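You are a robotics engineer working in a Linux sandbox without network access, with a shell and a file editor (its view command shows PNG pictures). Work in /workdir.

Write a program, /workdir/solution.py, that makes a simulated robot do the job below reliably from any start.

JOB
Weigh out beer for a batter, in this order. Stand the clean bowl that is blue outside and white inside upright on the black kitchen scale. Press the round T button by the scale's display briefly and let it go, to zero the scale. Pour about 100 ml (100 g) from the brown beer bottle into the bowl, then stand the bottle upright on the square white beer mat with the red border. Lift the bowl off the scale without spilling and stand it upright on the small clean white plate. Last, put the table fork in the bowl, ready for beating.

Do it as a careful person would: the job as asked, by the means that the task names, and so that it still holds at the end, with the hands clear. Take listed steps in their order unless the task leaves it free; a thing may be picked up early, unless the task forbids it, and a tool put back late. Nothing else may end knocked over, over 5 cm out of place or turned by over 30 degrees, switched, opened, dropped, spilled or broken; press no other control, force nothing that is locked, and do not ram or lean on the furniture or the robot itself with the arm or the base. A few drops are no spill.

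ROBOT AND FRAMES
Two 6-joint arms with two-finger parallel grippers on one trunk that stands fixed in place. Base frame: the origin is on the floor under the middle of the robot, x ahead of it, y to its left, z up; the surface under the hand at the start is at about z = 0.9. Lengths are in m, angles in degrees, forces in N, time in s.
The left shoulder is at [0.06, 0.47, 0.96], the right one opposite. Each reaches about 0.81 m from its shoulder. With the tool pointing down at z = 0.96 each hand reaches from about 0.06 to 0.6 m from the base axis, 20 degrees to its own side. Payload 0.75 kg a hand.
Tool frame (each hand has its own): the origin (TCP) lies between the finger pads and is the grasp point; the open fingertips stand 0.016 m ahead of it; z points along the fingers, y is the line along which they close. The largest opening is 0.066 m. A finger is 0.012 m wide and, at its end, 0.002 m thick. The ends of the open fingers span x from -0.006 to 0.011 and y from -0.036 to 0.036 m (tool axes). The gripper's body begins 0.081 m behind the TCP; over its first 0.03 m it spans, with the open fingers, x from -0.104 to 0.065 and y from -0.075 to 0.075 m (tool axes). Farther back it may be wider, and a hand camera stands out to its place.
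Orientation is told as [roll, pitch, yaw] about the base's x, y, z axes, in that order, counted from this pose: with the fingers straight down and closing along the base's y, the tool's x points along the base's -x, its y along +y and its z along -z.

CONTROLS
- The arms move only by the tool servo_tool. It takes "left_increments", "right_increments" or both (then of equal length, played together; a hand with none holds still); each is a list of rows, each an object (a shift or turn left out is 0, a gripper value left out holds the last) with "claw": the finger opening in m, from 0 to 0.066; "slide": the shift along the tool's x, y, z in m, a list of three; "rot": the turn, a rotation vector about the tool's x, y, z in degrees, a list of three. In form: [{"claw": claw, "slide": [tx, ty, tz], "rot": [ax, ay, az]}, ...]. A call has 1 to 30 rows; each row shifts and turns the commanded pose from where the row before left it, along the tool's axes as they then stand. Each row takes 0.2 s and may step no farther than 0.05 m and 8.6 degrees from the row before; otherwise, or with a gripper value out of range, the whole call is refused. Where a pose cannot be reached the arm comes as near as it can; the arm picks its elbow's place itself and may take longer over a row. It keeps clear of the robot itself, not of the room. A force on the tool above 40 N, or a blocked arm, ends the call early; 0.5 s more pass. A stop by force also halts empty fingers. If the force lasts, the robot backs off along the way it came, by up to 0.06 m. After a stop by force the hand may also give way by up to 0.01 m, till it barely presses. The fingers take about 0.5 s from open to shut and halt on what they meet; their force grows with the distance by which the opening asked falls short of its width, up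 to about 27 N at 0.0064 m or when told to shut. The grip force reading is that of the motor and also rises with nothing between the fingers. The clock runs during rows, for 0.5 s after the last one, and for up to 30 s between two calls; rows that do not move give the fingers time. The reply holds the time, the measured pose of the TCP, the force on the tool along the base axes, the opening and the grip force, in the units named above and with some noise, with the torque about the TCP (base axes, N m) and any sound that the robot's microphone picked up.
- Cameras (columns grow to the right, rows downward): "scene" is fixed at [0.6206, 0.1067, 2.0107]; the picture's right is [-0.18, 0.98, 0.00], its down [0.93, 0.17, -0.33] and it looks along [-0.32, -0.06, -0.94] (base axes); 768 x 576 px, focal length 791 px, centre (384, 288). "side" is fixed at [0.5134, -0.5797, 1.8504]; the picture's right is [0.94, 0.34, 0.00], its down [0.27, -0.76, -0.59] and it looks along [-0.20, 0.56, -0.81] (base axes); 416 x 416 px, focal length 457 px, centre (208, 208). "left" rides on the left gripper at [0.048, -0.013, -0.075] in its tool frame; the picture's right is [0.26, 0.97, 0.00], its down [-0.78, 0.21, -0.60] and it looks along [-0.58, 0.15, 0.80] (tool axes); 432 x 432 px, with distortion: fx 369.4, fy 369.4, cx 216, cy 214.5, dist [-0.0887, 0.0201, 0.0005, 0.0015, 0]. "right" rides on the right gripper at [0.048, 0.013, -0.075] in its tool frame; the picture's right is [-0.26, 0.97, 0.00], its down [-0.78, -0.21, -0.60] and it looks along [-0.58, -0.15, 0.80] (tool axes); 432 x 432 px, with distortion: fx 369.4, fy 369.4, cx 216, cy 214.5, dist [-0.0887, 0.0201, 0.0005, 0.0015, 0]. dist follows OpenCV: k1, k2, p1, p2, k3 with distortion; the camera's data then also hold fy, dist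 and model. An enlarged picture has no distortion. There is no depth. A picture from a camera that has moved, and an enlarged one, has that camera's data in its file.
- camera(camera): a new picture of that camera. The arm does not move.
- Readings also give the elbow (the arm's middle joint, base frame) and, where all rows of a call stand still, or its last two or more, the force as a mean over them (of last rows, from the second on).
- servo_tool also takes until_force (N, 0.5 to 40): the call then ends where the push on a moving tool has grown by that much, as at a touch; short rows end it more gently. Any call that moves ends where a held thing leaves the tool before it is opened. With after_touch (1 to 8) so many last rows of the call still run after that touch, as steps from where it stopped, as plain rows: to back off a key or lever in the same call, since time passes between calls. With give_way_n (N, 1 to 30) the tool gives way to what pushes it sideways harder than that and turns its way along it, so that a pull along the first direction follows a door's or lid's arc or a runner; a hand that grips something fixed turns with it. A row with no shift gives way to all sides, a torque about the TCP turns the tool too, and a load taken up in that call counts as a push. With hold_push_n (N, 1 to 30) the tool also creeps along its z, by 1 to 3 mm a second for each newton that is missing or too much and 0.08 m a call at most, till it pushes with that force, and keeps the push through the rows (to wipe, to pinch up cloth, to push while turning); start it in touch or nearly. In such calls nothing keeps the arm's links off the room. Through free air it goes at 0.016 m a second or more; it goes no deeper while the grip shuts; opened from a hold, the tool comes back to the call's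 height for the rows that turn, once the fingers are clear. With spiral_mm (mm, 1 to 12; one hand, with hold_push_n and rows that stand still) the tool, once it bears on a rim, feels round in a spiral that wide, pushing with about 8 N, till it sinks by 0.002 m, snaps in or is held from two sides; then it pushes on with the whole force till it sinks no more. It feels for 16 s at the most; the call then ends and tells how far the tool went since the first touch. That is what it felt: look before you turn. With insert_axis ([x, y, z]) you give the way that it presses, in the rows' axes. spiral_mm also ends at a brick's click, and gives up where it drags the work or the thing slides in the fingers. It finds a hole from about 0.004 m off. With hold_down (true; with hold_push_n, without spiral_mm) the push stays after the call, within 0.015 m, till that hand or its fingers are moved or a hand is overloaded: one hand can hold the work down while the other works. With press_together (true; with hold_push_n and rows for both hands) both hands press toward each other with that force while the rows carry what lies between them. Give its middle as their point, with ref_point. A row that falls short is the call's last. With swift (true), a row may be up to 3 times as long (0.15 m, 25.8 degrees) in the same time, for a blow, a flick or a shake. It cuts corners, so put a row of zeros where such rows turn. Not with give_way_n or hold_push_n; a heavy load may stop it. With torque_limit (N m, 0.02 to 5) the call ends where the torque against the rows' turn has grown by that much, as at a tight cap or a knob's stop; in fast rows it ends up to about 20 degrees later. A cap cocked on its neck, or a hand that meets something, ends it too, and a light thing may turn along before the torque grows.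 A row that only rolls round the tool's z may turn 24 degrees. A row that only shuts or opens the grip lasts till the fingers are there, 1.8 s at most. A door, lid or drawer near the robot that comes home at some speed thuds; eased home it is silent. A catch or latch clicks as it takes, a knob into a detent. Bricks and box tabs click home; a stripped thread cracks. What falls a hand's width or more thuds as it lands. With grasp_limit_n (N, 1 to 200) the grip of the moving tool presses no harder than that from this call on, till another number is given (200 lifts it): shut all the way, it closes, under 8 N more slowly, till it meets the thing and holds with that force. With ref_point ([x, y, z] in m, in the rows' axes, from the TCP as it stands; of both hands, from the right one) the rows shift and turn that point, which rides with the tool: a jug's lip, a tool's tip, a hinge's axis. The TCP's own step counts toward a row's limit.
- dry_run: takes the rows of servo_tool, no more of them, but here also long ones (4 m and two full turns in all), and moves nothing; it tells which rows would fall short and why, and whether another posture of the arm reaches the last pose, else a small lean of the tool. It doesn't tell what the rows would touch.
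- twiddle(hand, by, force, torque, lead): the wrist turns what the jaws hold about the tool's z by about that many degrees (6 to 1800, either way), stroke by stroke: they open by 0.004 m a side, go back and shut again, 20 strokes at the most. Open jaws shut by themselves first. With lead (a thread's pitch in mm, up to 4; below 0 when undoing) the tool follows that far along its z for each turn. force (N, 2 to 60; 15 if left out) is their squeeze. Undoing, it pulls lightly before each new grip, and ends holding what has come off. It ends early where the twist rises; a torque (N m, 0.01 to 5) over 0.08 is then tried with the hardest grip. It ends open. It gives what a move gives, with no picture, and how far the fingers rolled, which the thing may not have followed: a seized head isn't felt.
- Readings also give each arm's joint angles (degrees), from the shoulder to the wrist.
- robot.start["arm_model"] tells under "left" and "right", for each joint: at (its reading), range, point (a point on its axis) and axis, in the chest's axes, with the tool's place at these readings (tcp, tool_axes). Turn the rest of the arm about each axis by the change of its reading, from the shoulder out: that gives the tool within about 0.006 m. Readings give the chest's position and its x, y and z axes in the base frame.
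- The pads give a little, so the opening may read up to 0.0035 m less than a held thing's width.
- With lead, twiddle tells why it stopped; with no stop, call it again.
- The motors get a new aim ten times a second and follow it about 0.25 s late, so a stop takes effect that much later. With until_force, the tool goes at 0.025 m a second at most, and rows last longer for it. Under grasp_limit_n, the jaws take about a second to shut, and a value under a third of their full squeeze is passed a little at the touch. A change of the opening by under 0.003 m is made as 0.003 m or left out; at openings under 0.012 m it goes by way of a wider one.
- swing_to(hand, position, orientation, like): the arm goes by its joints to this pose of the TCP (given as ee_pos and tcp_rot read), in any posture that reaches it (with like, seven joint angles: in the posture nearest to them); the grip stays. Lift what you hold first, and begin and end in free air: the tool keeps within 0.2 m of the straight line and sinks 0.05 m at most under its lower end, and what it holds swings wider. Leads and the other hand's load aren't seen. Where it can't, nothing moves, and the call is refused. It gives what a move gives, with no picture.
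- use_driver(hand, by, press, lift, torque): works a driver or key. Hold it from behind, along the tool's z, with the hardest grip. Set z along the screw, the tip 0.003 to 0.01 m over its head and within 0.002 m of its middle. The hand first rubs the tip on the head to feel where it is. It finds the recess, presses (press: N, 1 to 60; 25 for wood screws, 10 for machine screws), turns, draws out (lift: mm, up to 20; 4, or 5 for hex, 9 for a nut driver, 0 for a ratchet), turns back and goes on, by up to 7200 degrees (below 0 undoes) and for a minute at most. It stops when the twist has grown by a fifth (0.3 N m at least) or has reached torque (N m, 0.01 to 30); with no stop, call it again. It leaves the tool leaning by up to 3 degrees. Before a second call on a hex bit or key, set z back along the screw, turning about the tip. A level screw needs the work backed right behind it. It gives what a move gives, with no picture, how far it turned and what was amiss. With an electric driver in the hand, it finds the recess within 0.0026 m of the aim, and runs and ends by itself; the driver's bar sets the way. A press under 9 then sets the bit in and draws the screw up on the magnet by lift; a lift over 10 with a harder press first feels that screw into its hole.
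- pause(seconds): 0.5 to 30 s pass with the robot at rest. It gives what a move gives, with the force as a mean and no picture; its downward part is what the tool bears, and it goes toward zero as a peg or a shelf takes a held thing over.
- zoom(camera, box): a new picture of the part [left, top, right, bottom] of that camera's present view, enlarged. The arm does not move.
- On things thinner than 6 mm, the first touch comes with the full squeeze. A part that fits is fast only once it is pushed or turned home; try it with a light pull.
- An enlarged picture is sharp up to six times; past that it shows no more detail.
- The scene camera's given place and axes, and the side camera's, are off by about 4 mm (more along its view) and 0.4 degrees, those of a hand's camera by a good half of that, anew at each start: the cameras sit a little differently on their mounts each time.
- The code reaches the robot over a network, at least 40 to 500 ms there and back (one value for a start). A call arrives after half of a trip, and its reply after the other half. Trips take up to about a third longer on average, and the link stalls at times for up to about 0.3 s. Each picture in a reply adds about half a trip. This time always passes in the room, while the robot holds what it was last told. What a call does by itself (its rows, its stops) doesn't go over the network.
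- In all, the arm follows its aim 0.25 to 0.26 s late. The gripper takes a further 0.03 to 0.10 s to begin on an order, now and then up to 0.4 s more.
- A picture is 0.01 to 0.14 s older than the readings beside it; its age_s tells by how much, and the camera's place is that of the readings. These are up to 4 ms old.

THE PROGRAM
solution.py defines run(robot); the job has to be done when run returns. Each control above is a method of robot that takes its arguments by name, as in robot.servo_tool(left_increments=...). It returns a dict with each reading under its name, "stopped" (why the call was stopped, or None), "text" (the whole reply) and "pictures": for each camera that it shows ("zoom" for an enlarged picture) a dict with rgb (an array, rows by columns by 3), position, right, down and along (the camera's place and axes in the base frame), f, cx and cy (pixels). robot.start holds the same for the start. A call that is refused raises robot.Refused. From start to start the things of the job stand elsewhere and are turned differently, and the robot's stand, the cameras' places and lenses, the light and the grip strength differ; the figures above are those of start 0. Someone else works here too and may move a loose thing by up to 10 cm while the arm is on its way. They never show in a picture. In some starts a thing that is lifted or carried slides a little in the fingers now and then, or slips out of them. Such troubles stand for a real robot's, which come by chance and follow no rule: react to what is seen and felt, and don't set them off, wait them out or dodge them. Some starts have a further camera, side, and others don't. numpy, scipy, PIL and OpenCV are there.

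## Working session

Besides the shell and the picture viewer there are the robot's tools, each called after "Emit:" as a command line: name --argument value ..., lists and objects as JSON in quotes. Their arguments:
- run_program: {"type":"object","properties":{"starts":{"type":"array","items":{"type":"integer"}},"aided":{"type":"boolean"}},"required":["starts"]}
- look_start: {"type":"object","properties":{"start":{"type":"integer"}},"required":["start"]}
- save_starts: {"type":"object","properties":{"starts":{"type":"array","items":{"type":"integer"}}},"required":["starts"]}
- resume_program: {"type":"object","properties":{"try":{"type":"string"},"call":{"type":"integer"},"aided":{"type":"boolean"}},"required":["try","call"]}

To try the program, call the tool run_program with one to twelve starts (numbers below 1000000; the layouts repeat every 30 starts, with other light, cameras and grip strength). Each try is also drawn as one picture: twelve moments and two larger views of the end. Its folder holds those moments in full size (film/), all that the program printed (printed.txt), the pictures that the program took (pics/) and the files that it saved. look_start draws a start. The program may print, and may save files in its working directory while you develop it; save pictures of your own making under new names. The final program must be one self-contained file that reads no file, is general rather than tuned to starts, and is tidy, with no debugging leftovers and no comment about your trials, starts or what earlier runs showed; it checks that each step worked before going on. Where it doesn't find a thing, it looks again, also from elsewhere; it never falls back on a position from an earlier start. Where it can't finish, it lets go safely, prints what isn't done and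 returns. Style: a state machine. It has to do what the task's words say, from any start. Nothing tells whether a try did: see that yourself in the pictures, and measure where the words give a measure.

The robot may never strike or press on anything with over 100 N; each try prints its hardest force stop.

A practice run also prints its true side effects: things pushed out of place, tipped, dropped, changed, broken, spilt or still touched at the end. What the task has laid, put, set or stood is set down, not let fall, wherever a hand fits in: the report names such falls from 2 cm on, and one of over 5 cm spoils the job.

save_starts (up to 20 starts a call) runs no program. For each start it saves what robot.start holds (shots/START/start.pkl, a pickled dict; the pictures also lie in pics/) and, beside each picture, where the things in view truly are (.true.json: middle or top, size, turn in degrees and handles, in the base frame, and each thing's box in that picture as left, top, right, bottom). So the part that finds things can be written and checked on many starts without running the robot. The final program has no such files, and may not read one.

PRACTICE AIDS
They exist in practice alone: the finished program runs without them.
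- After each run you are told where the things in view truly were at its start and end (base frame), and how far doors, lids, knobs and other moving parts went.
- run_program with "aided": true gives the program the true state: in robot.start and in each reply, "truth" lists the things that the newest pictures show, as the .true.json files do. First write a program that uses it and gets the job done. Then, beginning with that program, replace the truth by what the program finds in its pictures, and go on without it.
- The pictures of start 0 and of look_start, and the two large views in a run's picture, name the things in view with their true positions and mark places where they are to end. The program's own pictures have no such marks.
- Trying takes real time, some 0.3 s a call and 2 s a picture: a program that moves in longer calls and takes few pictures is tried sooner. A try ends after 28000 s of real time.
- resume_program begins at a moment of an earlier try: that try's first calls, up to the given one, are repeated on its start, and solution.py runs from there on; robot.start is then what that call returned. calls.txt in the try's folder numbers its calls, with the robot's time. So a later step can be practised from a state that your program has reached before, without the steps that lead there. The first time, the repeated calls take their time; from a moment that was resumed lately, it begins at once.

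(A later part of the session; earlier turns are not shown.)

```bash
cd /workdir; cat src/p3_things.py src/p4_world.py
```

```text
# ---------------------------------------------------------------- the things and how they look

COUNTER = 0.9
RED, GREEN, BLUE = np.eye(3, dtype=np.float32)


def ring(radius, height, count, first=0.0, last=2 * np.pi):
    """Edge points of a level circle, each with its tangent and the way to its bright, inner side."""
    out = heading(first + (last - first) * (np.arange(count) + 0.5) / count)
    return np.stack([radius * out + height * UP, np.cross(UP, out), -out], 1)


def frame(centre, half, count, part, inward=1):
    """Edge points on the middle part of the sides of a level rectangle, bright inside or outside."""
    return np.array([(centre + (out + share * np.cross(UP, out)) * (*half, 0), np.cross(UP, out), -inward * out)
                     for out in heading(np.arange(4) * np.pi / 2) for share in np.linspace(-part, part, count)])


class Thing:
    """A thing of the job. Its own origin lies under its middle."""

    channel = RED
    full_contrast = 0.25
    yaws = np.zeros(1)
    is_tall = False
    has_edges = True
    stands_on_things = False
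    floor, seat, seat_radius, seat_margin = 0.0, np.zeros(3), 0.0, 0.0
    least_score = 0.7
    least_share = 0.55
    # For things that are carried: the fingers' openings that tell of a slide, each with the height they are then at.
    slipping = np.zeros((1, 2))
    grip_height, held_width = 0.0, (0.0, OPEN)

    def __init__(self):
        self.holder = None
        self.grip_pose = self.grip_width = None
        self.last_stand = None
        self.grasps = self.regrips = 0

    def is_held(self, width):
        return self.held_width[0] < width < self.held_width[1]

    def has_tipped(self):
        """Whether it has prised the fingers apart since they gripped it."""
        return self.holder.width() > self.grip_width + 0.003

    def felt_height(self, width):
        """How far above its foot the thing is held at least, by the opening of the fingers."""
        return np.interp(width, *self.slipping.T, right=0)

    def posts(self):
        """Upright cylinders (x, y, radius, top) that hold the thing, in its own axes."""
        return [(0, 0, self.radius, self.height)]

    def edges(self, eye):
        """Edges seen from an eye that is given in the thing's own axes."""
        raise NotImplementedError

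    def contrasts(self):
        """Pairs of a bright and a dark point by which the thing is searched for."""
        points, _, bright = np.moveaxis(self.edges(UP), 1, 0)
        return np.stack([points + 0.003 * bright, points - 0.003 * bright], 1)

    def tints(self, red, green, blue):
        """How well each pixel's colour suits the bright and the dark points of those pairs."""
        return np.ones_like(red), np.ones_like(red)

    def candidates(self, places, eye):
        """The poses (x, y, yaw) to try at these places."""
        return np.c_[np.repeat(places, len(self.yaws), 0), np.tile(self.yaws, len(places))]


class Plate(Thing):
    name, radius, height = "plate", 0.0997, 0.0203
    floor, seat, seat_radius, seat_margin = 0.006, 0.006 * UP, 0.07, 0.02

    def edges(self, eye):
        return ring(self.radius, self.height, 72)


class Bowl(Thing):
    name, radius, height, mass = "bowl", 0.0734, 0.0685, 0.333
    is_tall = stands_on_things = True
    profile = np.array([(0.0, 0.034), (0.015, 0.048), (0.04, 0.066), (0.0685, 0.076)])
    balls = np.vstack([np.c_[ring(0.052, 0.04, 8)[:, 0], np.full(8, 0.028)], (0, 0, 0.03, 0.04)])
    wall_lean, grip_height, opening, held_width = 25 * DEG, 0.0486, 0.042, (0.002, 0.022)
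    slipping = np.array([(0.003, 0.08), (0.007, 0.068)])
    standoffs, run_in = np.array([(0, 0, -0.07), (0, 0, -0.04)]), 0.04
    play = np.array([2, 2, 0]) * DEG

    def edges(self, eye):
        return ring(self.radius, self.height, 72 if norm(eye) > 0.2 else 240)

    def grasp(self, side, flip, pitch):
        """The tool's pose, from the bowl's foot, for a pinch across the rim on that side."""
        return (rot_z(side) @ rot_y(self.wall_lean) @ rot_z(flip * np.pi / 2) @ TOOL_DOWN @ rot_y(pitch),
                0.0637 * heading(side) + self.grip_height * UP)


class Mat(Thing):
    name, radius, height, channel, full_contrast = "mat", 0.06, 0.002, GREEN, 0.15
    floor, seat, seat_radius, seat_margin = 0.002, 0.002 * UP, 0.05, 0.016
    yaws = np.arange(0, 90, 7.5) * DEG

    def edges(self, eye):
        return np.vstack([frame(self.height * UP, (half, half), 7, 0.72, inward)
                          for half, inward in ((0.047, 1), (0.0415, -1), (0.0362, 1))])

    def contrasts(self):
        return np.stack([frame(self.height * UP, (half, half), 7, 0.75)[:, 0] for half in (0.031, 0.039)], 1)

    def tints(self, red, green, blue):
        return np.ones_like(red), np.interp(red / np.maximum(green, blue), (1.08, 1.25), (0, 1))


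class Scale(Thing):
    name, radius, height, channel, full_contrast = "scale", 0.125, 0.018, GREEN, 0.45
    yaws = np.arange(-48, 49, 8) * DEG
    display, display_half = np.array([-0.086, 0.0, 0.0185]), np.array([0.012, 0.03])
    button = np.array([-0.086, -0.055, 0.021])
    floor, seat, seat_radius, seat_margin = 0.018, np.array([0.018, 0.0, 0.018]), 0.085, 0.018

    def posts(self):
        return [(x, y, 0.06, self.height) for x in (-0.06, 0.0, 0.06) for y in (-0.035, 0.035)]

    def edges(self, eye):
        return frame(self.display, self.display_half, 12, 0.85)

    def contrasts(self):
        lit = frame(self.display, self.display_half - 0.003, 6, 0.8)[:, 0]
        return np.vstack([np.stack([lit, frame(self.display, self.display_half + gap, 6, 0.8)[:, 0]], 1)
                          for gap in (0.0035, 0.009)])

    def tints(self, red, green, blue):
        return np.interp(green, (0.35, 0.55), (0, 1)) * np.interp(green / red, (0.95, 0.99), (0, 1)), np.ones_like(red)


class Bottle(Thing):
    name, radius, height, mass = "bottle", 0.0295, 0.207, 0.42
    is_tall = stands_on_things = True
    channel, full_contrast, least_share, least_score = BLUE, 0.5, 0.4, 0.6
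    profile = np.array([(0.0, 0.0295), (0.109, 0.0295), (0.118, 0.0285), (0.124, 0.0266), (0.13, 0.0234),
                        (0.136, 0.02), (0.143, 0.0182), (0.155, 0.0171), (0.183, 0.0134), (0.207, 0.0128)])
    collar = 0.1545, 0.187
    balls = np.array([(0, 0, height, radius) for height, radius in (
        (0.022, 0.034), (0.06, 0.032), (0.1, 0.032), (0.14, 0.022), (0.17, 0.018), (0.196, 0.016))])
    grip_height, opening, held_width = 0.088, OPEN, (0.018, 0.063)
    slipping = np.array([(0.024, 0.19), (0.032, 0.15), (0.044, 0.13), (0.051, 0.121)])
    standoffs, run_in = np.array([(0, 0, -0.11), (0, 0, -0.06), (0, 0, -0.03)]), 0.03
    play = np.array([0, 3, 0]) * DEG

    def posts(self):
        return [(0, 0, self.radius, 0.13), (0, 0, 0.018, self.height)]

    def grasp(self, side, pitch):
        """The tool's pose, from the bottle's foot, for a grip round the body that points that way."""
        return rot_z(side) @ rot_y(pitch - np.pi / 2) @ TOOL_DOWN, self.grip_height * UP - 0.005 * heading(side)

    def radius_at(self, height):
        return np.interp(height, *self.profile.T)

    def edges(self, eye):
        facing, rise = bearing(eye), np.arctan2(eye[2] - 0.12, norm(eye[:2]))

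        def band(height, count, spread, bright):
            points = ring(self.radius_at(height), height, count, facing - spread, facing + spread)
            points[:, 2] = bright * UP + 0.5 * points[:, 2] * (bright > 0)
            return points

        parts = [band(self.collar[0], 14, 1.1, 1)]
        if rise < 60 * DEG:
            parts.append(band(self.collar[1], 8, 0.9, -1))
        if rise < 35 * DEG:
            heights = np.r_[np.linspace(0.03, 0.108, 14), np.linspace(0.11, 0.152, 18), np.linspace(0.186, 0.2, 3)]
            radii = self.radius_at(heights)
            slopes = (self.radius_at(heights + 0.002) - self.radius_at(heights - 0.002)) / 0.004
            grazing = (radii + slopes * (eye[2] - heights)) / norm(eye[:2])
            for side in (-1, 1):
                out = heading(facing + side * np.arccos(np.clip(grazing, -1, 1)))
                outline = np.stack([radii[:, None] * out + heights[:, None] * UP, UP + slopes[:, None] * out, out], 1)
                parts.append(outline[np.abs(grazing) < 0.8])
        return np.vstack(parts)

    def contrasts(self):
        label = ring(0.0163, 0.166, 9, -1.5, 1.5)[:, 0]
        glass = (ring(radius, height, 9, -1.5, 1.5)[:, 0] for radius, height in (
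            (0.022, 0.133), (0.0275, 0.12), (0.005, 0.202)))
        return np.vstack([np.stack([label, dark], 1) for dark in glass])

    def tints(self, red, green, blue):
        return np.interp(green / red, (0.98, 1.06), (0, 1)), np.interp(red / green, (0.95, 1.1), (0.3, 1))

    def candidates(self, places, eye):
        return np.c_[places, bearing(eye[:2] - places)]


class Fork(Thing):
    """Its x runs toward the tines."""

    name, radius, height, mass = "fork", 0.1, 0.014, 0.03
    has_edges = False
    yaws = np.arange(0, 180, 3) * DEG
    least_score, least_score_by_hand = 0.32, 0.24
    # Along the fork: place, half width and height, in millimetres.
    profile = np.array([(-102, 0, 2), (-100, 4.5, 2), (-96, 7.5, 2), (-88, 9, 2.5), (-75, 8.5, 4), (-60, 7.3, 6.3),
                        (-40, 5.8, 9.3), (-20, 4.5, 11.5), (0, 3.3, 11.8), (10, 3, 10.8), (20, 3.8, 8.5), (25, 6.5, 7),
                        (30, 10.5, 5.3), (35, 12.5, 4), (45, 13.2, 2.5), (60, 12.5, 3), (80, 10.3, 7.5),
                        (101, 7.5, 13.5)]) / 1000
    balls = np.array([(x, 0, 0.008, 0.013) for x in np.linspace(-0.093, 0.093, 7)])
    opening, held_width = 0.027, (0.002, 0.0095)
    standoffs, run_in = np.array([(0.09, 0, -0.11), (0.08, 0, -0.05)]), 0.035
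    slope_in_bowl = 26 * DEG

    def posts(self):
        return []

    def sides(self):
        """Whether it may lie upside down, which it can once it has been in the hand."""
        return {False, self.grasps > 0}

    def top(self, x, y, upside_down):
        """Points at the height of the fork's top, from places in millimetres."""
        z = np.interp(x / 1000, self.profile[:, 0], self.profile[:, 2])
        return np.stack([x / 1000, y / 1000, self.height + 0.001 - z if upside_down else z], -1)

    def looks(self, upside_down):
        """Its lines as points with tangents, part by part; then points on the tines, and smooth points round them."""
        def line(first, last, count, breadth):
            x = np.linspace(first, last, count)[:, None] + (0, -1, 1)
            points = self.top(x, breadth * np.interp(x, *self.profile.T[:2] * 1000), upside_down)
            return np.stack([points[:, 0], unit(points[:, 2] - points[:, 1])], 1)

        lines = [line(*part, side) for part in ((-88, 5, 10), (23, 33, 5)) for side in (-1, 1)]
        lines.append(np.vstack([line(-101.3, -96, 4, side) for side in (-1, 1)]))
        lines.append(np.vstack([line(56, 96, 4, breadth) for breadth in np.linspace(-0.95, 0.95, 6)]))
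        plain = np.vstack([grid([38, 43], [-2, 2]), grid([115], [-6, 6]), grid([-88, -78], [0]),
                           grid([65, 85], [-22, 22])])
        return lines, self.top(*grid([62, 76, 90], [-7, 0, 7]).T, upside_down), self.top(*plain.T, upside_down)

    def grasp(self, flip, pitch):
        """The tool's pose, in the fork's axes, for a pinch across the neck; deeper after misses, as it may lie flat."""
        rot = rot_y(pitch) @ rot_z((1 - flip) * np.pi / 2) @ TOOL_DOWN
        lift = np.interp(self.grasps, (1, 3), (0.001, -0.003)) + 0.007 * np.abs(np.sin(pitch))
        return rot, lift * UP + (0.003, 0, 0) - rot @ FINGERTIP

    def lying_in_bowl(self, way):
        """Its pose, from the bowl's foot, with the tines low at the far wall and the handle just over the rim."""
        return rot_z(way) @ rot_y(self.slope_in_bowl), 0.061 * UP - 0.054 * heading(way)

# ---------------------------------------------------------------- seeing

class View:
    """One picture, with the arms' readings at that moment. Its pose is kept up to date by the world model."""

    def __init__(self, camera, picture, arms):
        self.camera = camera
        self.rgb = cv2.GaussianBlur(picture["rgb"].astype(np.float32), (0, 0), 0.7)
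        axes = np.array([picture[key] for key in ("right", "down", "along")], float).T
        self.pose = self.given = rot_exp(rot_log(axes)), np.array(picture["position"], float)
        self.focal = np.array([picture["f"], picture.get("fy", picture["f"])], float)
        self.centre = np.array([picture["cx"], picture["cy"]], float) - 0.5
        self.size = np.array(self.rgb.shape[1::-1])
        self.distortion = picture.get("dist")
        self.note_arms(arms)

    def note_arms(self, arms):
        self.joints = {name: arm.read_joints() for name, arm in arms.items()}
        self.openings = {name: arm.width() for name, arm in arms.items()}

    def pixels(self, local):
        """Pixels of points that are given in the camera's axes."""
        flat = local[..., :2] / np.maximum(local[..., 2:], 1e-3)
        if self.distortion is not None:
            k1, k2, p1, p2, _ = self.distortion
            x, y = np.moveaxis(np.clip(flat, -3, 3), -1, 0)
            square = np.minimum(x * x + y * y, 2)
            gain = 1 + square * (k1 + square * k2)
            flat = np.stack([x * gain + 2 * p1 * x * y + p2 * (square + 2 * x * x),
                             y * gain + p1 * (square + 2 * y * y) + 2 * p2 * x * y], -1)
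        return flat * self.focal + self.centre

    def local(self, points):
        return (points - self.pose[1]) @ self.pose[0]

    def project(self, points):
        return self.pixels(self.local(points))

    def balanced(self):
        """The colours as shares of the picture's white."""
        light = self.rgb.sum(-1)
        return (self.rgb + 1) / np.median(self.rgb[light >= np.percentile(light, 97)] + 1, axis=0)

    def within(self, pixels, margin=2):
        return ((pixels > margin) & (pixels < self.size - 1 - margin)).all(-1)


def sample(image, pixels, order=1):
    return map_coordinates(image, [pixels[..., 1], pixels[..., 0]], order=order, mode="nearest")


def contrast(bright, dark):
    return (bright - dark) / (np.abs(bright) + np.abs(dark) + 30)


def agreement(view, image, free, bright, dark, full_contrast=0.25, tints=None):
    """How well pairs of pixels are bright and dark, from 0 to 1; pairs that cannot be seen count a little."""
    score = np.clip(contrast(sample(image, bright), sample(image, dark)) / full_contrast, 0, 1)
    if tints is not None:
        score = score * sample(tints[0], bright, 0) * sample(tints[1], dark, 0)
    return np.where(view.within(bright) & view.within(dark) & (sample(free, bright, 0) > 0), score, 0.35)


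class Outline:
    """The edges of one thing as they are expected in one view."""

    def __init__(self, world, view, thing, state):
        self.world, self.view, self.thing = world, view, thing
        pose = world.seen_pose(view, thing, state)
        self.points, tangents, bright = np.moveaxis(thing.edges(invert(pose)[1]), 1, 0)
        local = placed(pose, self.points)
        self.at = view.pixels(local)
        along, toward = (view.pixels(placed(pose, self.points + 1e-4 * way)) - self.at for way in (tangents, bright))
        normals = unit(along[:, ::-1] * (1, -1))
        self.normals = normals * np.sign((normals * toward).sum(1, keepdims=True))
        self.noise = np.hypot(0.5, 0.0004 * view.focal[0] / np.maximum(local[:, 2], 0.03))
        self.image, self.free = view.rgb @ thing.channel, world.free_of_cover(view, thing)
        self.visible = view.within(self.at, 4) & (sample(self.free, self.at, 0) > 0)

    def predicted(self, states):
        return self.view.pixels(placed(self.world.seen_pose(self.view, self.thing, states), self.points))

    def score(self, states, reach):
        at, step = self.predicted(states)[:, ::2], (self.normals * self.noise[:, None] * reach)[::2]
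        return agreement(self.view, self.image, self.free, at + step, at - step).sum(1)

    def measure(self, reach):
        """Offsets of the picture's edges along the normals, and which of them are there at all."""
        steps = np.arange(-reach - 2, reach + 2.1, 0.5)
        profile = sample(self.image, self.at[:, None] + (self.normals * self.noise[:, None])[:, None] * steps[:, None])
        rise, steps = profile[:, 6:] - profile[:, :-6], steps[3:-3]
        best = (rise * np.exp(-0.5 * (steps / reach) ** 2))[:, 1:-1].argmax(1) + 1
        rows = np.arange(len(best))
        near = np.abs(np.arange(len(steps)) - best[:, None]) <= 4
        weights = np.maximum(rise - 0.6 * rise[rows, best][:, None], 0) * near + 1e-9
        clear = contrast(profile[rows, best + 6], profile[rows, best]) > 0.07
        return self.noise * (weights * steps).sum(1) / weights.sum(1), clear & self.visible


class World:
    """Joint estimate of the arms' joint offsets, the cameras' mounting errors and the poses of the things.

    Each picture updates it as an iterated Kalman filter, from the edges of the things in view.
    """

    def __init__(self):
        self.arms, self.things, self.blocks = {}, [], {}
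        self.mean, self.cov = np.zeros(0), np.zeros((0, 0))
        self.random = np.random.default_rng(0)
        for hand in ("left", "right"):
            self.reset(hand + " joints", 0, np.array([0.9, 0.6, 0.6, 2.3, 2.3, 2.3]) * DEG)
            self.reset(hand, 0, [0.2 * DEG] * 3 + [0.0017, 0.0017, 0.0033])
        for camera in ("scene", "side"):
            self.reset(camera, 0, [0.35 * DEG] * 3 + [0.004, 0.004, 0.008])

    def reset(self, name, mean, spread):
        if name not in self.blocks:
            self.blocks[name] = np.arange(len(spread)) + len(self.mean)
            self.mean, self.cov = np.pad(self.mean, (0, len(spread))), np.pad(self.cov, (0, len(spread)))
        block = self.blocks[name]
        self.mean[block] = mean
        self.cov[block, :] = self.cov[:, block] = 0
        self.cov[block, block] = np.square(spread)

    def loosen(self, name, spread):
        self.cov[self.blocks[name], self.blocks[name]] += np.square(spread)

    def value(self, name, state=None):
        return (self.mean if state is None else state)[..., self.blocks[name]]

    def put(self, thing, place, yaw=0.0, spread=0.005):
        """From now on the thing stands upright at about this place."""
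        thing.holder = None
        turn = 4 * DEG if len(thing.yaws) > 1 else 1e-4
        self.reset(thing.name, [*place, 0, 0, yaw], [spread, spread, 3e-4, 1e-3, 1e-3, turn])
        if thing not in self.things:
            self.things.append(thing)

    def drop(self, thing):
        """A held thing has left the hand, and is taken to be on whatever was below it."""
        self.put(thing, self.spot_under(thing), bearing(self.pose(thing)[0][:, 0]), 0.01)

    def spot_under(self, thing):
        place = self.place(thing)
        return at_height(place, self.support(thing, place[:2]))

    def support(self, thing, spot):
        """The height of what a thing would stand on at this spot."""
        return max([COUNTER] + [COUNTER + other.floor for other in self.things
                                if other.floor and thing.stands_on_things
                                and norm(self.place(other, other.seat)[:2] - spot) < other.seat_radius])

    def attach(self, thing, arm, shift):
        """From now on the thing rides with this hand, whose closing has shifted it a little."""
        thing.last_stand = self.place(thing)
        thing.holder, thing.grip_pose, thing.grip_width = arm, arm.pose(), arm.width()
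        self.reset(thing.name, self.value(thing.name) + np.r_[shift, 0, 0, 0], [0.002] * 3 + [1 * DEG] * 2 + [1e-4])

    def loosen_grip(self, thing):
        """A held thing may have slid along the pads, most likely downward, or turned between them."""
        rot, pos = thing.grip_pose
        sunk = thing.felt_height(thing.holder.width()) - self.grip_height(thing)
        self.mean[self.blocks[thing.name][2]] -= max(sunk, 0)
        lever = self.value(thing.name)[:3] - pos
        slides = 0.002 * rot[:, 0], 0.002 * rot[:, 2], 0.008 * unit(UP - rot[:, 1] * rot[2, 1])
        ways = np.array([np.r_[slide, 0, 0, 0] for slide in slides]
                        + [turn * np.r_[np.cross(axis, lever), axis[:2], 0] for turn, axis in zip(thing.play, rot.T)])
        self.cov[np.ix_(*[self.blocks[thing.name]] * 2)] += ways.T @ ways

    def other(self, arm):
        return next(other for other in self.arms.values() if other is not arm)

    def load_of(self, arm):
        return next((thing for thing in self.things if thing.holder is arm), None)

    def in_hand(self, thing):
        """A held thing's pose in the tool's axes."""
        return compose(invert(thing.holder.pose()), self.pose(thing))

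    def grip_height(self, thing):
        """How far above its foot a thing is held."""
        return invert(self.in_hand(thing))[1][2]

    def hand_pose(self, name, joints, state):
        return self.arms[name].forward(joints + self.value(name + " joints", state))

    def pose(self, thing, view=None, state=None):
        values = self.value(thing.name, state)
        pose = rot_x(values[..., 3]) @ rot_y(values[..., 4]) @ rot_z(values[..., 5]), values[..., :3]
        if thing.holder is None:
            return pose
        joints = thing.holder.read_joints() if view is None else view.joints[thing.holder.name]
        return compose(self.hand_pose(thing.holder.name, joints, state), compose(invert(thing.grip_pose), pose))

    def place(self, thing, point=np.zeros(3)):
        rot, pos = self.pose(thing)
        return pos + rot @ point

    def camera_pose(self, view, state=None):
        pose = view.given
        if view.camera in self.arms:
            joints = view.joints[view.camera]
            mount = compose(invert(self.arms[view.camera].forward(joints)), pose)
            pose = compose(self.hand_pose(view.camera, joints, state), mount)
        error = self.value(view.camera, state) + self.value("picture", state)[..., :6]
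        return compose(pose, (rot_exp(error[..., :3]), error[..., 3:]))

    def seen_pose(self, view, thing, state):
        return compose(invert(self.camera_pose(view, state)), self.pose(thing, view, state))

    def admit(self, view):
        """Begin with a new picture, which has a small error of its own in pose and in where its edges lie."""
        turn, shift = (0.12 * DEG, 0.0008) if view.camera in self.arms else (0.02 * DEG, 0.0002)
        self.reset("picture", 0, [turn] * 3 + [shift] * 3 + [0.4])
        view.pose = self.camera_pose(view)

    def free_of_cover(self, view, thing=None):
        """Mask of the pixels where neither the robot nor another tall thing can hide this thing."""
        free = np.ones(view.rgb.shape[:2], np.uint8)

        def block(points):
            local = view.local(points)
            if local[:, 2].min() > 0.003:
                cv2.fillConvexPoly(free, cv2.convexHull(np.round(view.pixels(local)).astype(np.int32)), 0)

        for name, arm in self.arms.items():
            q = view.joints[name] + self.value(name + " joints")
            for side in (-1, 1):
                block(placed(arm.forward(q), finger_corners(view.openings[name], side)))
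            if name != view.camera:
                disc = ring(1, 0, 12)[:, 0] @ view.pose[0].T
                for centre, radius in zip(*arm_balls(arm.shoulder, q, view.openings[name])):
                    block(centre + disc * (radius + 0.006))
        for other in self.things:
            if other.is_tall and other is not thing:
                rings = [ring(radius + 0.003, height, 16)[:, 0] for height, radius in other.profile]
                for lower, upper in zip(rings, rings[1:]):
                    block(placed(self.pose(other, view), np.vstack([lower, upper])))
        return free

    def search(self, view, thing, low, high, height):
        """The best pose (x, y, yaw) of an upright thing within a rectangle, with its score."""
        image, free = view.rgb @ thing.channel, self.free_of_cover(view, thing)
        tints = thing.tints(*np.moveaxis(view.balanced(), -1, 0))
        pairs = self.random.permutation(thing.contrasts())

        def scores(poses, part):
            points = placed((rot_z(poses[:, 2]), np.c_[poses[:, :2], np.full(len(poses), height)]), part.reshape(-1, 3))
            pixels = view.project(points)
            return agreement(view, image, free, pixels[:, ::2], pixels[:, 1::2], thing.full_contrast, tints).sum(1)

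        places = grid(*(np.arange(a, b, 0.003) for a, b in zip(low, high)))
        poses = thing.candidates(places, view.pose[1])
        poses[:, :2] -= turned(rot_z(poses[:, 2]), pairs[:, 0].mean(0))[:, :2] * (len(thing.yaws) > 1)
        total = np.zeros(len(poses))
        for part in np.array_split(pairs, len(pairs) // 4):
            batches = np.array_split(poses, 1 + len(poses) // 50000)
            total = total + np.concatenate([scores(batch, part) for batch in batches])
            keep = np.argsort(-total)[:max(len(total) // 4, 1500)]
            poses, total = poses[keep], total[keep]
        return poses[0], total[0] / len(pairs)

    def rough_state(self, view, things):
        """The state, drawn from the present estimate, whose edges fit the picture best."""
        outlines = [Outline(self, view, thing, self.mean) for thing in things]
        values, vectors = np.linalg.eigh(self.cov)
        root, best = vectors * np.sqrt(np.maximum(values, 0)), self.mean
        for spread, count, reach in ((1.4, 2500, 8), (0.4, 600, 5), (0.15, 300, 3)):
            states = best + spread * self.random.standard_normal((count, len(best))) @ root.T
            states[0] = best
            best = states[sum(outline.score(states, reach) for outline in outlines).argmax()]
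        return best

    def fit(self, view, things, state):
        """One iterated update from a rough state: the new state and covariance, and the share of edges found."""
        for reach in (10, 7, 5, 4, 4):
            view.pose = self.camera_pose(view, state)
            slopes, misses, weights, shares = [], [], [], {}
            for thing in things:
                outline = Outline(self, view, thing, state)
                offsets, found = outline.measure(reach)
                moved = outline.predicted(state + 1e-5 * np.eye(len(state))) - outline.at
                slope = (moved * outline.normals).sum(-1).T / 1e-5
                slope[:, self.blocks["picture"][6]] = 1
                miss = offsets - self.value("picture", state)[6]
                ratio = miss / outline.noise
                slopes.append(slope)
                misses.append(miss)
                weights.append(found * min(1, 30 / max(found.sum(), 1)) / outline.noise ** 2
                               / (1 + (4 * ratio / reach) ** 2) ** 2)
                shares[thing] = (found & (np.abs(ratio) < 2.2)).sum() / max(outline.visible.sum(), 16)
            root = np.sqrt(np.concatenate(weights))
            slope, miss = np.vstack(slopes) * root[:, None], np.concatenate(misses) * root
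            gain = np.linalg.solve(np.eye(len(state)) + self.cov @ slope.T @ slope, self.cov)
            pull = slope.T @ (miss + slope @ (state - self.mean))
            state = self.mean + gain @ pull
        surprise = (state - self.mean) @ (pull - slope.T @ slope @ (state - self.mean))
        return state, (gain + gain.T) / 2, shares, surprise

    def update(self, view, things=None):
        """Learn from a picture. Returns the things that it shows where they are thought to be."""
        self.admit(view)
        things = things or [thing for thing in self.things if thing.holder is None and thing.has_edges]
        things = [thing for thing in things if Outline(self, view, thing, self.mean).visible.sum() >= 8]
        while things:
            state, cov, shares, surprise = self.fit(view, things, self.rough_state(view, things))
            worst = min(things, key=lambda thing: shares[thing] / thing.least_share)
            if shares[worst] >= worst.least_share and surprise < 45:
                self.mean, self.cov = state, cov
                break
            things.remove(worst)
        view.pose = self.camera_pose(view)
        return things
```

```bash
cd /workdir; cat src/p2_arm.py src/p5b_fork.py src/p6_eyes.py
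```

```text
# ---------------------------------------------------------------- arm control

NUDGE = 1e-5
NUDGES = np.vstack([np.zeros(6), NUDGE * np.eye(6)])
# How far the joints give: for each metre of lever, for each kilogram at that lever, and before they overcome friction.
OWN_SAG = np.array([0, 2.7, 1.35, 2.5, 3.0, 0]) * DEG
LOAD_SAG = np.array([0, 3.0, 1.1, 7.0, 5.0, 0]) * DEG
DRAG = np.array([0.15, 0.16, 0.22, 0.18, 0.22, 0.27]) * DEG
DRAG_UNDER_WEIGHT = np.array([0, 1.75, 0.58, 0, 0, 0]) * DEG
SLACK = 0.06 * DEG


class Trouble(Exception):
    """A step did not go as planned."""


class Arm:
    """One arm, moved along true joint paths.

    The motors' readings differ from the true angles by offsets that the world model estimates. The soft joints rest
    behind their command, which therefore leads by a share for weight, one for friction and a trim that is learnt.
    """

    def __init__(self, link, world, name):
        self.link, self.world, self.name = link, world, name
        model = link.robot.start["arm_model"][name]
        self.shoulder = np.add(model["point"][1], link.readings["chest position"])
        self.side = np.sign(self.shoulder[1])
        mirror = np.sign(model["axis"][0][2])
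        self.signs = np.array([mirror, 1, 1, mirror, 1, mirror])
        self.burden = 0.0
        self.rebase(self.read_joints(), lost=True)

    def rebase(self, aim, lost):
        """The robot has set its command anew."""
        self.aim, self.target, self.lost_aim = aim, self.read_joints(), lost
        self.senses, self.trim = np.zeros(6), np.zeros(6)

    def reading(self, key):
        return self.link.readings[f"{self.name}_{key}"]

    def read_pose(self):
        rot = Rotation.from_euler("xyz", self.reading("tcp_rot"), degrees=True).as_matrix() @ TOOL_DOWN
        return rot, np.array(self.reading("ee_pos"), float)

    def read_joints(self):
        """The joint readings, refined with the finer reading of the tool's pose."""
        q = np.array(self.reading("joint angles"), float)[REAL_JOINTS] * self.signs * DEG
        rot, pos = self.read_pose()
        rots, places = self.forward(q + NUDGES)
        miss = np.hstack([pos - places, 0.3 * rot_log(rot @ np.swapaxes(rots, 1, 2))])
        slope = (miss[0] - miss[1:]).T / NUDGE
        return q + np.linalg.solve(slope.T @ slope + 0.002 * np.eye(6), slope.T @ miss[0])

    def forward(self, q):
        return chain(self.shoulder, q)[:2]

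    def inverse(self, rot, pos):
        return solve_joints(self.shoulder, rot, pos)

    def offsets(self):
        return self.world.value(self.name + " joints")

    def joints(self):
        return self.read_joints() + self.offsets()

    def pose(self):
        return self.forward(self.joints())

    def wanted(self):
        return self.target + self.offsets()

    def goal(self):
        return self.forward(self.wanted())

    def width(self):
        return self.reading("width")

    def lead(self, q, senses, burden):
        """How far the command has to run ahead of a posture, with the joints going these ways and this mass held."""
        rots, places = self.forward(q + NUDGES)
        heights = np.array([places[:, 2] - 0.1 * rots[:, 2, 2], places[:, 2]])
        hand, load = (heights[:, 1:] - heights[:, :1]) / NUDGE
        return OWN_SAG * hand + LOAD_SAG * burden * load + senses * (DRAG + DRAG_UNDER_WEIGHT * np.abs(hand))

    def rows(self, aims):
        rot, pos = self.forward(np.vstack([self.aim, aims]))
        back = np.swapaxes(rot[:-1], 1, 2)
        return turned(back, np.diff(pos, axis=0)), rot_log(back @ rot[1:]) / DEG

    def command(self, aims, claw=None, **options):
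        """Play commanded joint angles, a row each if that is not too long. Returns why it ended early, or None."""
        slides, turns = self.rows(aims)
        counts = np.ceil(np.maximum(norm(slides) / 0.048, norm(turns) / 8.3) + 1e-9).astype(int)
        aims = np.vstack([np.linspace(first, last, count + 1)[1:]
                          for first, last, count in zip([self.aim, *aims], aims, counts)])
        for first in range(0, len(aims), 30):
            part = aims[first:first + 30]
            rows = [{"slide": slide.tolist(), "rot": turn.tolist()} for slide, turn in zip(*self.rows(part))]
            if claw is not None:
                rows[0]["claw"] = float(claw)
            reply = self.link.call("servo_tool", **{self.name + "_increments": rows}, **options)
            self.aim = part[-1]
            why = reply["stopped"] or next((reply[key] for key in reply if "out of reach" in key), None)
            if why:
                self.rebase(self.read_joints(), lost=True)
                return why
        return None

    def follow(self, path, burden=None, trim=None, **options):
        """Follow true joint angles, and change over to another held mass or trim on the way."""
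        if not np.isfinite(path).all():
            raise Trouble(f"the {self.name} arm cannot reach there")
        aims, shares = [], np.diff(np.r_[0, eased(len(path))])
        more_burden = 0 if burden is None else burden - self.burden
        more_trim = 0 if trim is None else trim - self.trim
        for target, share in zip(path - self.offsets(), shares):
            self.senses = np.clip(self.senses + np.clip((target - self.target) / SLACK, -1, 1), -1, 1)
            self.target = target
            self.burden, self.trim = self.burden + share * more_burden, self.trim + share * more_trim
            aims.append(target + self.lead(target, self.senses, self.burden) + self.trim)
        return self.command(np.array(aims), **options)

    def line(self, rot, pos, pace=0.04, turn=7.0, least=1):
        """Joint path of a straight move that starts and ends softly; pace and turn are the most for one row."""
        start = self.goal()
        count = 1.5 * max(norm(pos - start[1]) / pace, norm(rot_log(start[0].T @ rot)) / DEG / turn)
        return self.inverse(*between(start, (rot, pos), eased(max(int(np.ceil(count)), least))))

    def move(self, rot, pos, pace=0.04, turn=7.0, least=2, **options):
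        return self.follow(self.line(rot, pos, pace, turn, least), **options)

    def shift(self, step, **options):
        rot, pos = self.goal()
        return self.move(rot, pos + step, **options)

    def settle(self, tolerance=0.002, tries=3, upward=1.0):
        """Trim the command until the tool rests where it is wanted; upward says how much its height counts."""
        for _ in range(tries):
            (rot, pos), (goal_rot, goal_pos) = self.pose(), self.goal()
            if norm((goal_pos - pos) * (1, 1, upward)) < tolerance and norm(rot_log(goal_rot @ rot.T)) < 6 * tolerance:
                return
            wanted = self.wanted() if upward else self.inverse(goal_rot, at_height(goal_pos, pos[2]))
            miss = np.clip(np.nan_to_num(wanted - self.joints()), -5 * DEG, 5 * DEG)
            turning = (miss * self.senses < 0) & (np.abs(miss) > SLACK)
            self.senses = np.where(turning, 0.7 * np.sign(miss), self.senses)
            self.follow(np.tile(self.wanted(), (2 + int(norm(goal_pos - pos) / 0.008), 1)), trim=self.trim + miss)

    def relax(self):
        """Command the posture in which the arm is, without a load, so that it does not jump when it lets go."""
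        self.target, self.burden, self.senses, self.trim = self.read_joints(), 0.0, np.zeros(6), np.zeros(6)
        aim = self.target + self.lead(self.target, 0, 0)
        return self.command(self.aim + eased(2)[:, None] * (aim - self.aim))

    def grip(self, opening, rows=1, **options):
        return self.command(np.tile(self.aim, (rows, 1)), claw=opening, **options)

    def swing(self, q):
        """Go by the joints to these true angles, with an empty hand."""
        target = q - self.offsets()
        aim = target + self.lead(target, np.sign(target - self.target) * (np.abs(target - self.target) > DEG), 0)
        rot, pos = self.forward(aim)
        angles = Rotation.from_matrix(rot @ TOOL_DOWN).as_euler("xyz", degrees=True)
        reply = self.link.call("swing_to", hand=self.name, position=pos.tolist(), orientation=angles.tolist(),
                               like=np.insert(aim * self.signs / DEG, 2, 0.0).tolist())
        if reply["stopped"] or np.abs(self.read_joints() - aim).max() > 25 * DEG:
            self.rebase(self.read_joints(), lost=True)
            raise Trouble(f"the {self.name} arm did not get where it was sent")
        self.rebase(aim, lost=False)


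class Link:
    """The robot with its newest readings."""

    def __init__(self, robot):
        self.robot = robot
        self.readings = robot.start

    def call(self, control, **arguments):
        reply = getattr(self.robot, control)(**arguments)
        if "left_ee_pos" in reply:
            self.readings = reply
        return reply

    def wait(self, seconds):
        self.call("pause", seconds=seconds)

    def now(self):
        return self.readings["time_s"]


# ---------------------------------------------------------------- the fork, which mirrors its surroundings

class Lines:
    """The lines in a picture, whichever of their sides is the bright one, and how busy it is with fine detail."""

    def __init__(self, view, point):
        self.view = view
        self.pixels_per_metre = view.focal[0] / norm(point - view.pose[1])
        grey = np.log(view.rgb.mean(-1) + 12)
        fine = self.blurred(grey, 0.0002)
        slope = cv2.Sobel(fine, -1, 1, 0) + 1j * cv2.Sobel(fine, -1, 0, 1)
        self.field = -slope ** 2 / (np.abs(slope) ** 2 + (2.5 * np.median(np.abs(slope))) ** 2 + 1e-6)
        self.busy = self.blurred(np.abs(self.blurred(grey, 0.0003) - self.blurred(grey, 0.0008)), 0.0018) + 1e-5

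    def blurred(self, image, width):
        if np.iscomplexobj(image):
            return self.blurred(image.real, width) + 1j * self.blurred(image.imag, width)
        return cv2.GaussianBlur(image, (0, 0), width * self.pixels_per_metre)

    def at(self, image, pixels):
        column, row = np.moveaxis(np.clip(np.round(pixels), 0, self.view.size - 1).astype(int), -1, 0)
        return image[row, column] * self.view.within(pixels)

    def along(self, field, points, ways):
        """How clearly lines run along these ways at these points, from 0 to 1."""
        pixels = self.view.project(points)
        found = self.at(field, pixels) * (unit(self.view.project(points + 0.001 * ways) - pixels) @ (1, -1j)) ** 2
        return np.abs(found) * np.maximum(found.real / (np.abs(found) + 1e-9), 0) ** 6

    def scores(self, field, looks, pose, tines_count):
        """How much like the fork the picture is at each pose, from 0 to 1."""
        lines, tines, plain = looks
        turn = pose[0], 0 * pose[1]
        found = [self.along(field, placed(pose, line[:, 0]), placed(turn, line[:, 1])).mean(1) for line in lines]
        found = np.log(0.08 + np.array(found))
        if not tines_count:
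            return np.exp(np.average(found[:-1], 0, (3, 3, 2, 2, 2)))
        tines, plain = (self.at(self.busy, self.view.project(placed(pose, points))) for points in (tines, plain))
        ratio = np.sort(tines)[:, 1] / (np.median(plain, 1) + 1e-5)
        return np.exp(np.average(found, 0, (3, 3, 2, 2, 2, 4))) * ratio / (ratio + 2)

    def guesses(self, fork, low, high):
        """Poses (x, y, yaw) that put the tines on the busiest places within a rectangle, along the lines there."""
        places = grid(*(np.arange(a, b, 0.003) for a, b in zip(low, high)), [COUNTER + 0.007])
        size = int(0.011 * self.pixels_per_metre)
        busy = self.at(cv2.erode(self.busy, np.ones((size, size))), self.view.project(places))
        places, field = places[np.argsort(-busy)[:1200]], self.blurred(self.field, 0.006)
        yaws = fork.yaws[np.argmax([self.along(field, places, heading(yaw)) for yaw in fork.yaws], 0)]
        yaws = (yaws[:, None] + np.array([-4, -2, 0, 2, 4, 176, 178, 180, 182, 184]) * DEG).ravel()
        return np.c_[(np.repeat(places, 10, 0) - 0.076 * heading(yaws))[:, :2], yaws]

    def best_pose(self, looks, poses, height=COUNTER, slope=0.0, tines_count=True):
        """The score of the best pose (x, y, yaw) near any of these, and that pose."""
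        for width, keep, step in ((0.0016, 30, 0.002), (0.001, 10, 0.001), (0.0007, 4, 0.0005), (0.0007, 1, 0)):
            pose = rot_z(poses[:, 2]) @ rot_y(slope), np.c_[poses[:, :2], np.full(len(poses), height)]
            scores = self.scores(self.blurred(self.field, width), looks, pose, tines_count)
            best = poses[np.argsort(-scores)[:keep]]
            poses = (best[:, None] + grid(*[[0, -2, -1, 1, 2]] * 3) * (step, step, 10 * step)).reshape(-1, 3)
        return scores.max(), best[0]


# ---------------------------------------------------------------- looking for things

NEAR_CORNER, FAR_CORNER = np.array([0.18, -0.6]), np.array([0.74, 0.62])


class Eyes:
    """Takes pictures and finds things in them."""

    def __init__(self, link, world):
        self.link, self.world = link, world
        self.first = {name: View(name, picture, world.arms) for name, picture in link.robot.start["pictures"].items()}
        self.fixed = [name for name in ("scene", "side") if name in self.first]
        self.mounts = {name: compose(invert(arm.read_pose()), self.first[name].given)
                       for name, arm in world.arms.items()}

    def preview(self, camera):
        """What is known of a picture before it is taken."""
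        view = copy.copy(self.first[camera])
        view.note_arms(self.world.arms)
        if camera in self.mounts:
            view.given = compose(self.world.arms[camera].read_pose(), self.mounts[camera])
        self.world.admit(view)
        return view

    def take(self, camera, around=None, reach=0.0):
        """A new picture; with around, enlarged to that reach round this point."""
        arguments = {}
        if around is not None:
            view = self.preview(camera)
            local = view.local(around)
            half = np.maximum(reach * view.focal[0] / max(local[2], 0.05), view.size.min() / 12)
            half = half * view.size / view.size.min()
            if (half < 0.45 * view.size).all():
                centre = np.clip(view.pixels(local), half, view.size - half)
                arguments["box"] = [int(round(edge)) for edge in (*(centre - half), *(centre + half))]
        reply = self.link.call("zoom" if arguments else "camera", camera=camera, **arguments)
        view = View(camera, reply["pictures"]["zoom" if arguments else camera], self.world.arms)
        self.world.admit(view)
        return view

    def close_up(self, camera, around, reach):
        """A new picture that is enlarged if the camera is a distant, fixed one."""
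        return self.take(camera, around, reach) if camera in self.fixed else self.take(camera)

    def visible_share(self, camera, thing):
        return Outline(self.world, self.preview(camera), thing, self.world.mean).visible.mean()

    def sees(self, view, thing):
        """Whether the picture shows the thing about where it is thought to be; the estimate is refined if so."""
        self.world.loosen(thing.name, [0.002, 0.002, 0, 0, 0, 1 * DEG * (len(thing.yaws) > 1)])
        return thing in self.world.update(view)

    def discovers(self, view, thing, low, high, heights=(COUNTER,)):
        """Search a rectangle for the thing, and take it as found if its edges fit there."""
        world = self.world
        guesses = [(*world.search(view, thing, low, high, height), height) for height in heights]
        for pose, score, height in sorted(guesses, key=lambda guess: -guess[1]):
            if score > thing.least_score:
                before = world.mean.copy(), world.cov.copy(), list(world.things), dict(world.blocks)
                world.put(thing, at_height(pose, world.support(thing, pose[:2])), pose[2], 0.006)
                if thing in world.update(view):
                    return True
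                world.mean, world.cov, world.things, world.blocks = before
        return False

    def spots(self, camera, thing):
        """Look at a thing with one camera; where it is not as it was, search round that place."""
        place = self.world.place(thing)
        view = self.close_up(camera, place + thing.height * UP / 2, 0.2)
        return self.sees(view, thing) or self.discovers(view, thing, place[:2] - 0.13, place[:2] + 0.13,
                                                        sorted({round(place[2], 3), COUNTER}))

    def confirm(self, thing):
        """Look at a thing with the cameras that show most of it. None means that it is hidden from them all."""
        shares = {camera: self.visible_share(camera, thing) for camera in self.first}
        cameras = sorted((camera for camera in shares if shares[camera] > 0.35 or camera == "scene"),
                         key=lambda camera: -shares[camera] - 0.25 * (camera == "scene"))
        if any(self.spots(camera, thing) for camera in cameras):
            return True
        return False if max(shares[camera] for camera in cameras) > 0.6 else None

    def measure_held(self, thing):
        """See how a thing sits in the fingers, in case it has slid. One that has tipped rights itself when set down."""
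        world = self.world
        if thing.has_tipped() or not thing.has_edges:
            return
        world.loosen_grip(thing)
        for camera in [*self.fixed, world.other(thing.holder).name, thing.holder.name]:
            if self.visible_share(camera, thing) > (0.04 if camera == thing.holder.name else 0.35):
                world.update(self.close_up(camera, world.place(thing, 0.6 * thing.height * UP), 0.14), [thing])

    def scan(self, camera, thing, whole):
        """Search the whole counter: in the camera's whole picture first, then in enlarged parts of it."""
        world = self.world
        if self.discovers(whole, thing, NEAR_CORNER, FAR_CORNER):
            if camera not in self.fixed or self.sees(self.take(camera, world.place(thing), 0.2), thing):
                return True
            world.things.remove(thing)
        if camera in self.fixed:
            for y in (0.15, -0.15, 0.42, -0.42):
                centre = np.array([0.45, y, COUNTER])
                if self.discovers(self.take(camera, centre, 0.28), thing, centre[:2] - 0.26, centre[:2] + 0.26):
                    return True
        return False

    def fork_pose(self, view, fork, centre, reach):
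        """The score and pose of what looks most like the fork on the counter round a place."""
        lines = Lines(view, centre)
        guesses = lines.guesses(fork, centre[:2] - reach, centre[:2] + reach)
        found = [lines.best_pose(fork.looks(side), guesses) for side in fork.sides()]
        return max(found, key=lambda pair: pair[0])

    def spots_fork(self, camera, fork, place=None):
        """Look closely for the fork round a place, or round where it is thought to be."""
        place = self.world.place(fork) if place is None else place
        view = self.close_up(camera, place, 0.14)
        score, pose = self.fork_pose(view, fork, place, 0.16)
        found = score > (fork.least_score if camera in self.fixed else fork.least_score_by_hand)
        if found:
            self.world.put(fork, at_height(pose, COUNTER), pose[2])
        return found

    def scan_for_fork(self, camera, fork, centre):
        score, pose = self.fork_pose(self.take(camera, centre, 0.24), fork, centre, np.array([0.19, 0.28]))
        return score > 0.75 * fork.least_score and self.spots_fork(camera, fork, at_height(pose, COUNTER))

    def fork_is_in(self, camera, fork, bowl):
        """Whether the fork's handle leans out of the bowl, whichever way."""
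        foot = self.world.place(bowl)
        lines = Lines(self.take(camera, foot + bowl.height * UP, 0.16), foot)
        yaw, along, aside = grid(np.arange(0, 360, 2.5) * DEG, np.arange(-0.062, -0.044, 0.004),
                                 np.arange(-0.02, 0.021, 0.004)).T
        places = foot + along[:, None] * heading(yaw) + aside[:, None] * heading(yaw + np.pi / 2)
        return any(lines.best_pose(fork.looks(side), np.c_[places[:, :2], yaw], foot[2] + 0.052, fork.slope_in_bowl,
                                   tines_count=False)[0] > fork.least_score for side in fork.sides())

    def grams(self, camera, scale, refit=True):
        view = self.take(camera, self.world.place(scale, scale.display), 0.05)
        grams = None if refit else read_display(view, self.world.pose(scale))
        if grams is None and self.world.update(view, [scale]):
            grams = read_display(view, self.world.pose(scale))
        return grams
```

```bash
cd /workdir; cat runs/017_start3605/printed.txt; echo; cat runs/017_start5408/printed.txt; sed -n 228,275p runs/017_start3605/calls.txt | cut -c1-220
```

```text
   0.0 s  survey
   5.5 s  calibrate
  58.1 s  bowl to scale
 112.1 s  zero scale
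 140.6 s  pour
 235.1 s  bottle to mat
 267.1 s  bowl to plate
 317.1 s  fork to bowl
 347.4 s  trouble: the fingers missed the fork
 364.3 s  fork to bowl
 405.8 s  inspect
Done. The scale showed 99 g of beer.

   0.0 s  survey
   6.6 s  calibrate
  61.6 s  bowl to scale
 129.6 s  zero scale
 168.0 s  pour
 254.7 s  bottle to mat
 284.6 s  bottle to mat
 351.1 s  bottle to mat
 416.3 s  bottle to mat
 481.9 s  bottle to mat
 546.7 s  bottle to mat
 614.9 s  bowl to plate
 667.4 s  fork to bowl
 721.2 s  inspect
Done. The scale showed 101 g of beer.
228 375.4 s servo_tool
229 375.7 s camera
230 378.2 s servo_tool
231 378.6 s camera
232 381.2 s servo_tool
233 383.1 s servo_tool
234 384.3 s servo_tool
235 386.4 s servo_tool
236 386.8 s zoom
237 391.1 s servo_tool
238 391.5 s zoom
239 393.6 s servo_tool
240 394.9 s servo_tool
241 396.4 s servo_tool
242 397.8 s servo_tool
243 399.6 s servo_tool
244 405.8 s servo_tool
245 406.1 s zoom
246 406.7 s zoom
247 407.4 s zoom
248 408.1 s zoom
249 408.8 s zoom
250 409.4 s zoom
```

```bash
cd /workdir; sed -n 200,228p runs/017_start3605/calls.txt | cut -c1-220; ls runs/017_start3605/pics/*.png | tail -45 | xargs -n1 basename | tr '\n' ' '; ls runs/017_start3605
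```

```text
200 328.5 s servo_tool
201 328.9 s zoom
202 329.8 s zoom
203 337.7 s servo_tool
204 338.9 s servo_tool
205 339.4 s camera
206 341.5 s servo_tool
207 341.9 s camera
208 344.3 s servo_tool
209 346.1 s servo_tool
210 347.4 s servo_tool
211 348.7 s servo_tool
212 350.4 s servo_tool
213 352.7 s servo_tool
214 353.1 s zoom
215 353.8 s zoom
216 354.4 s zoom
217 355.0 s zoom
218 355.7 s zoom
219 363.0 s servo_tool
220 364.3 s servo_tool
221 364.6 s zoom
222 365.3 s zoom
223 365.9 s zoom
224 366.6 s zoom
225 367.3 s zoom
226 367.9 s zoom
227 368.8 s zoom
228 375.4 s servo_tool
185_right.png 186_left.png 193_left.png 197_zoom.png 198_zoom.png 199_zoom.png 200_zoom.png 205_right.png 207_right.png 212_zoom.png 213_zoom.png 214_right.png 217_left.png 218_zoom.png 219_zoom.png 220_left.png 221_right.png 230_zoom.png 231_zoom.png 234_zoom.png 235_zoom.png 239_right.png 241_right.png 248_zoom.png 249_zoom.png 250_zoom.png 251_zoom.png 252_zoom.png 256_zoom.png 257_zoom.png 258_zoom.png 259_zoom.png 260_zoom.png 261_zoom.png 262_zoom.png 265_right.png 267_right.png 272_zoom.png 274_zoom.png 282_zoom.png 283_zoom.png 284_zoom.png 285_zoom.png 286_zoom.png 287_zoom.png calls.txt
film
film.png
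pics
printed.txt
solution.py
```

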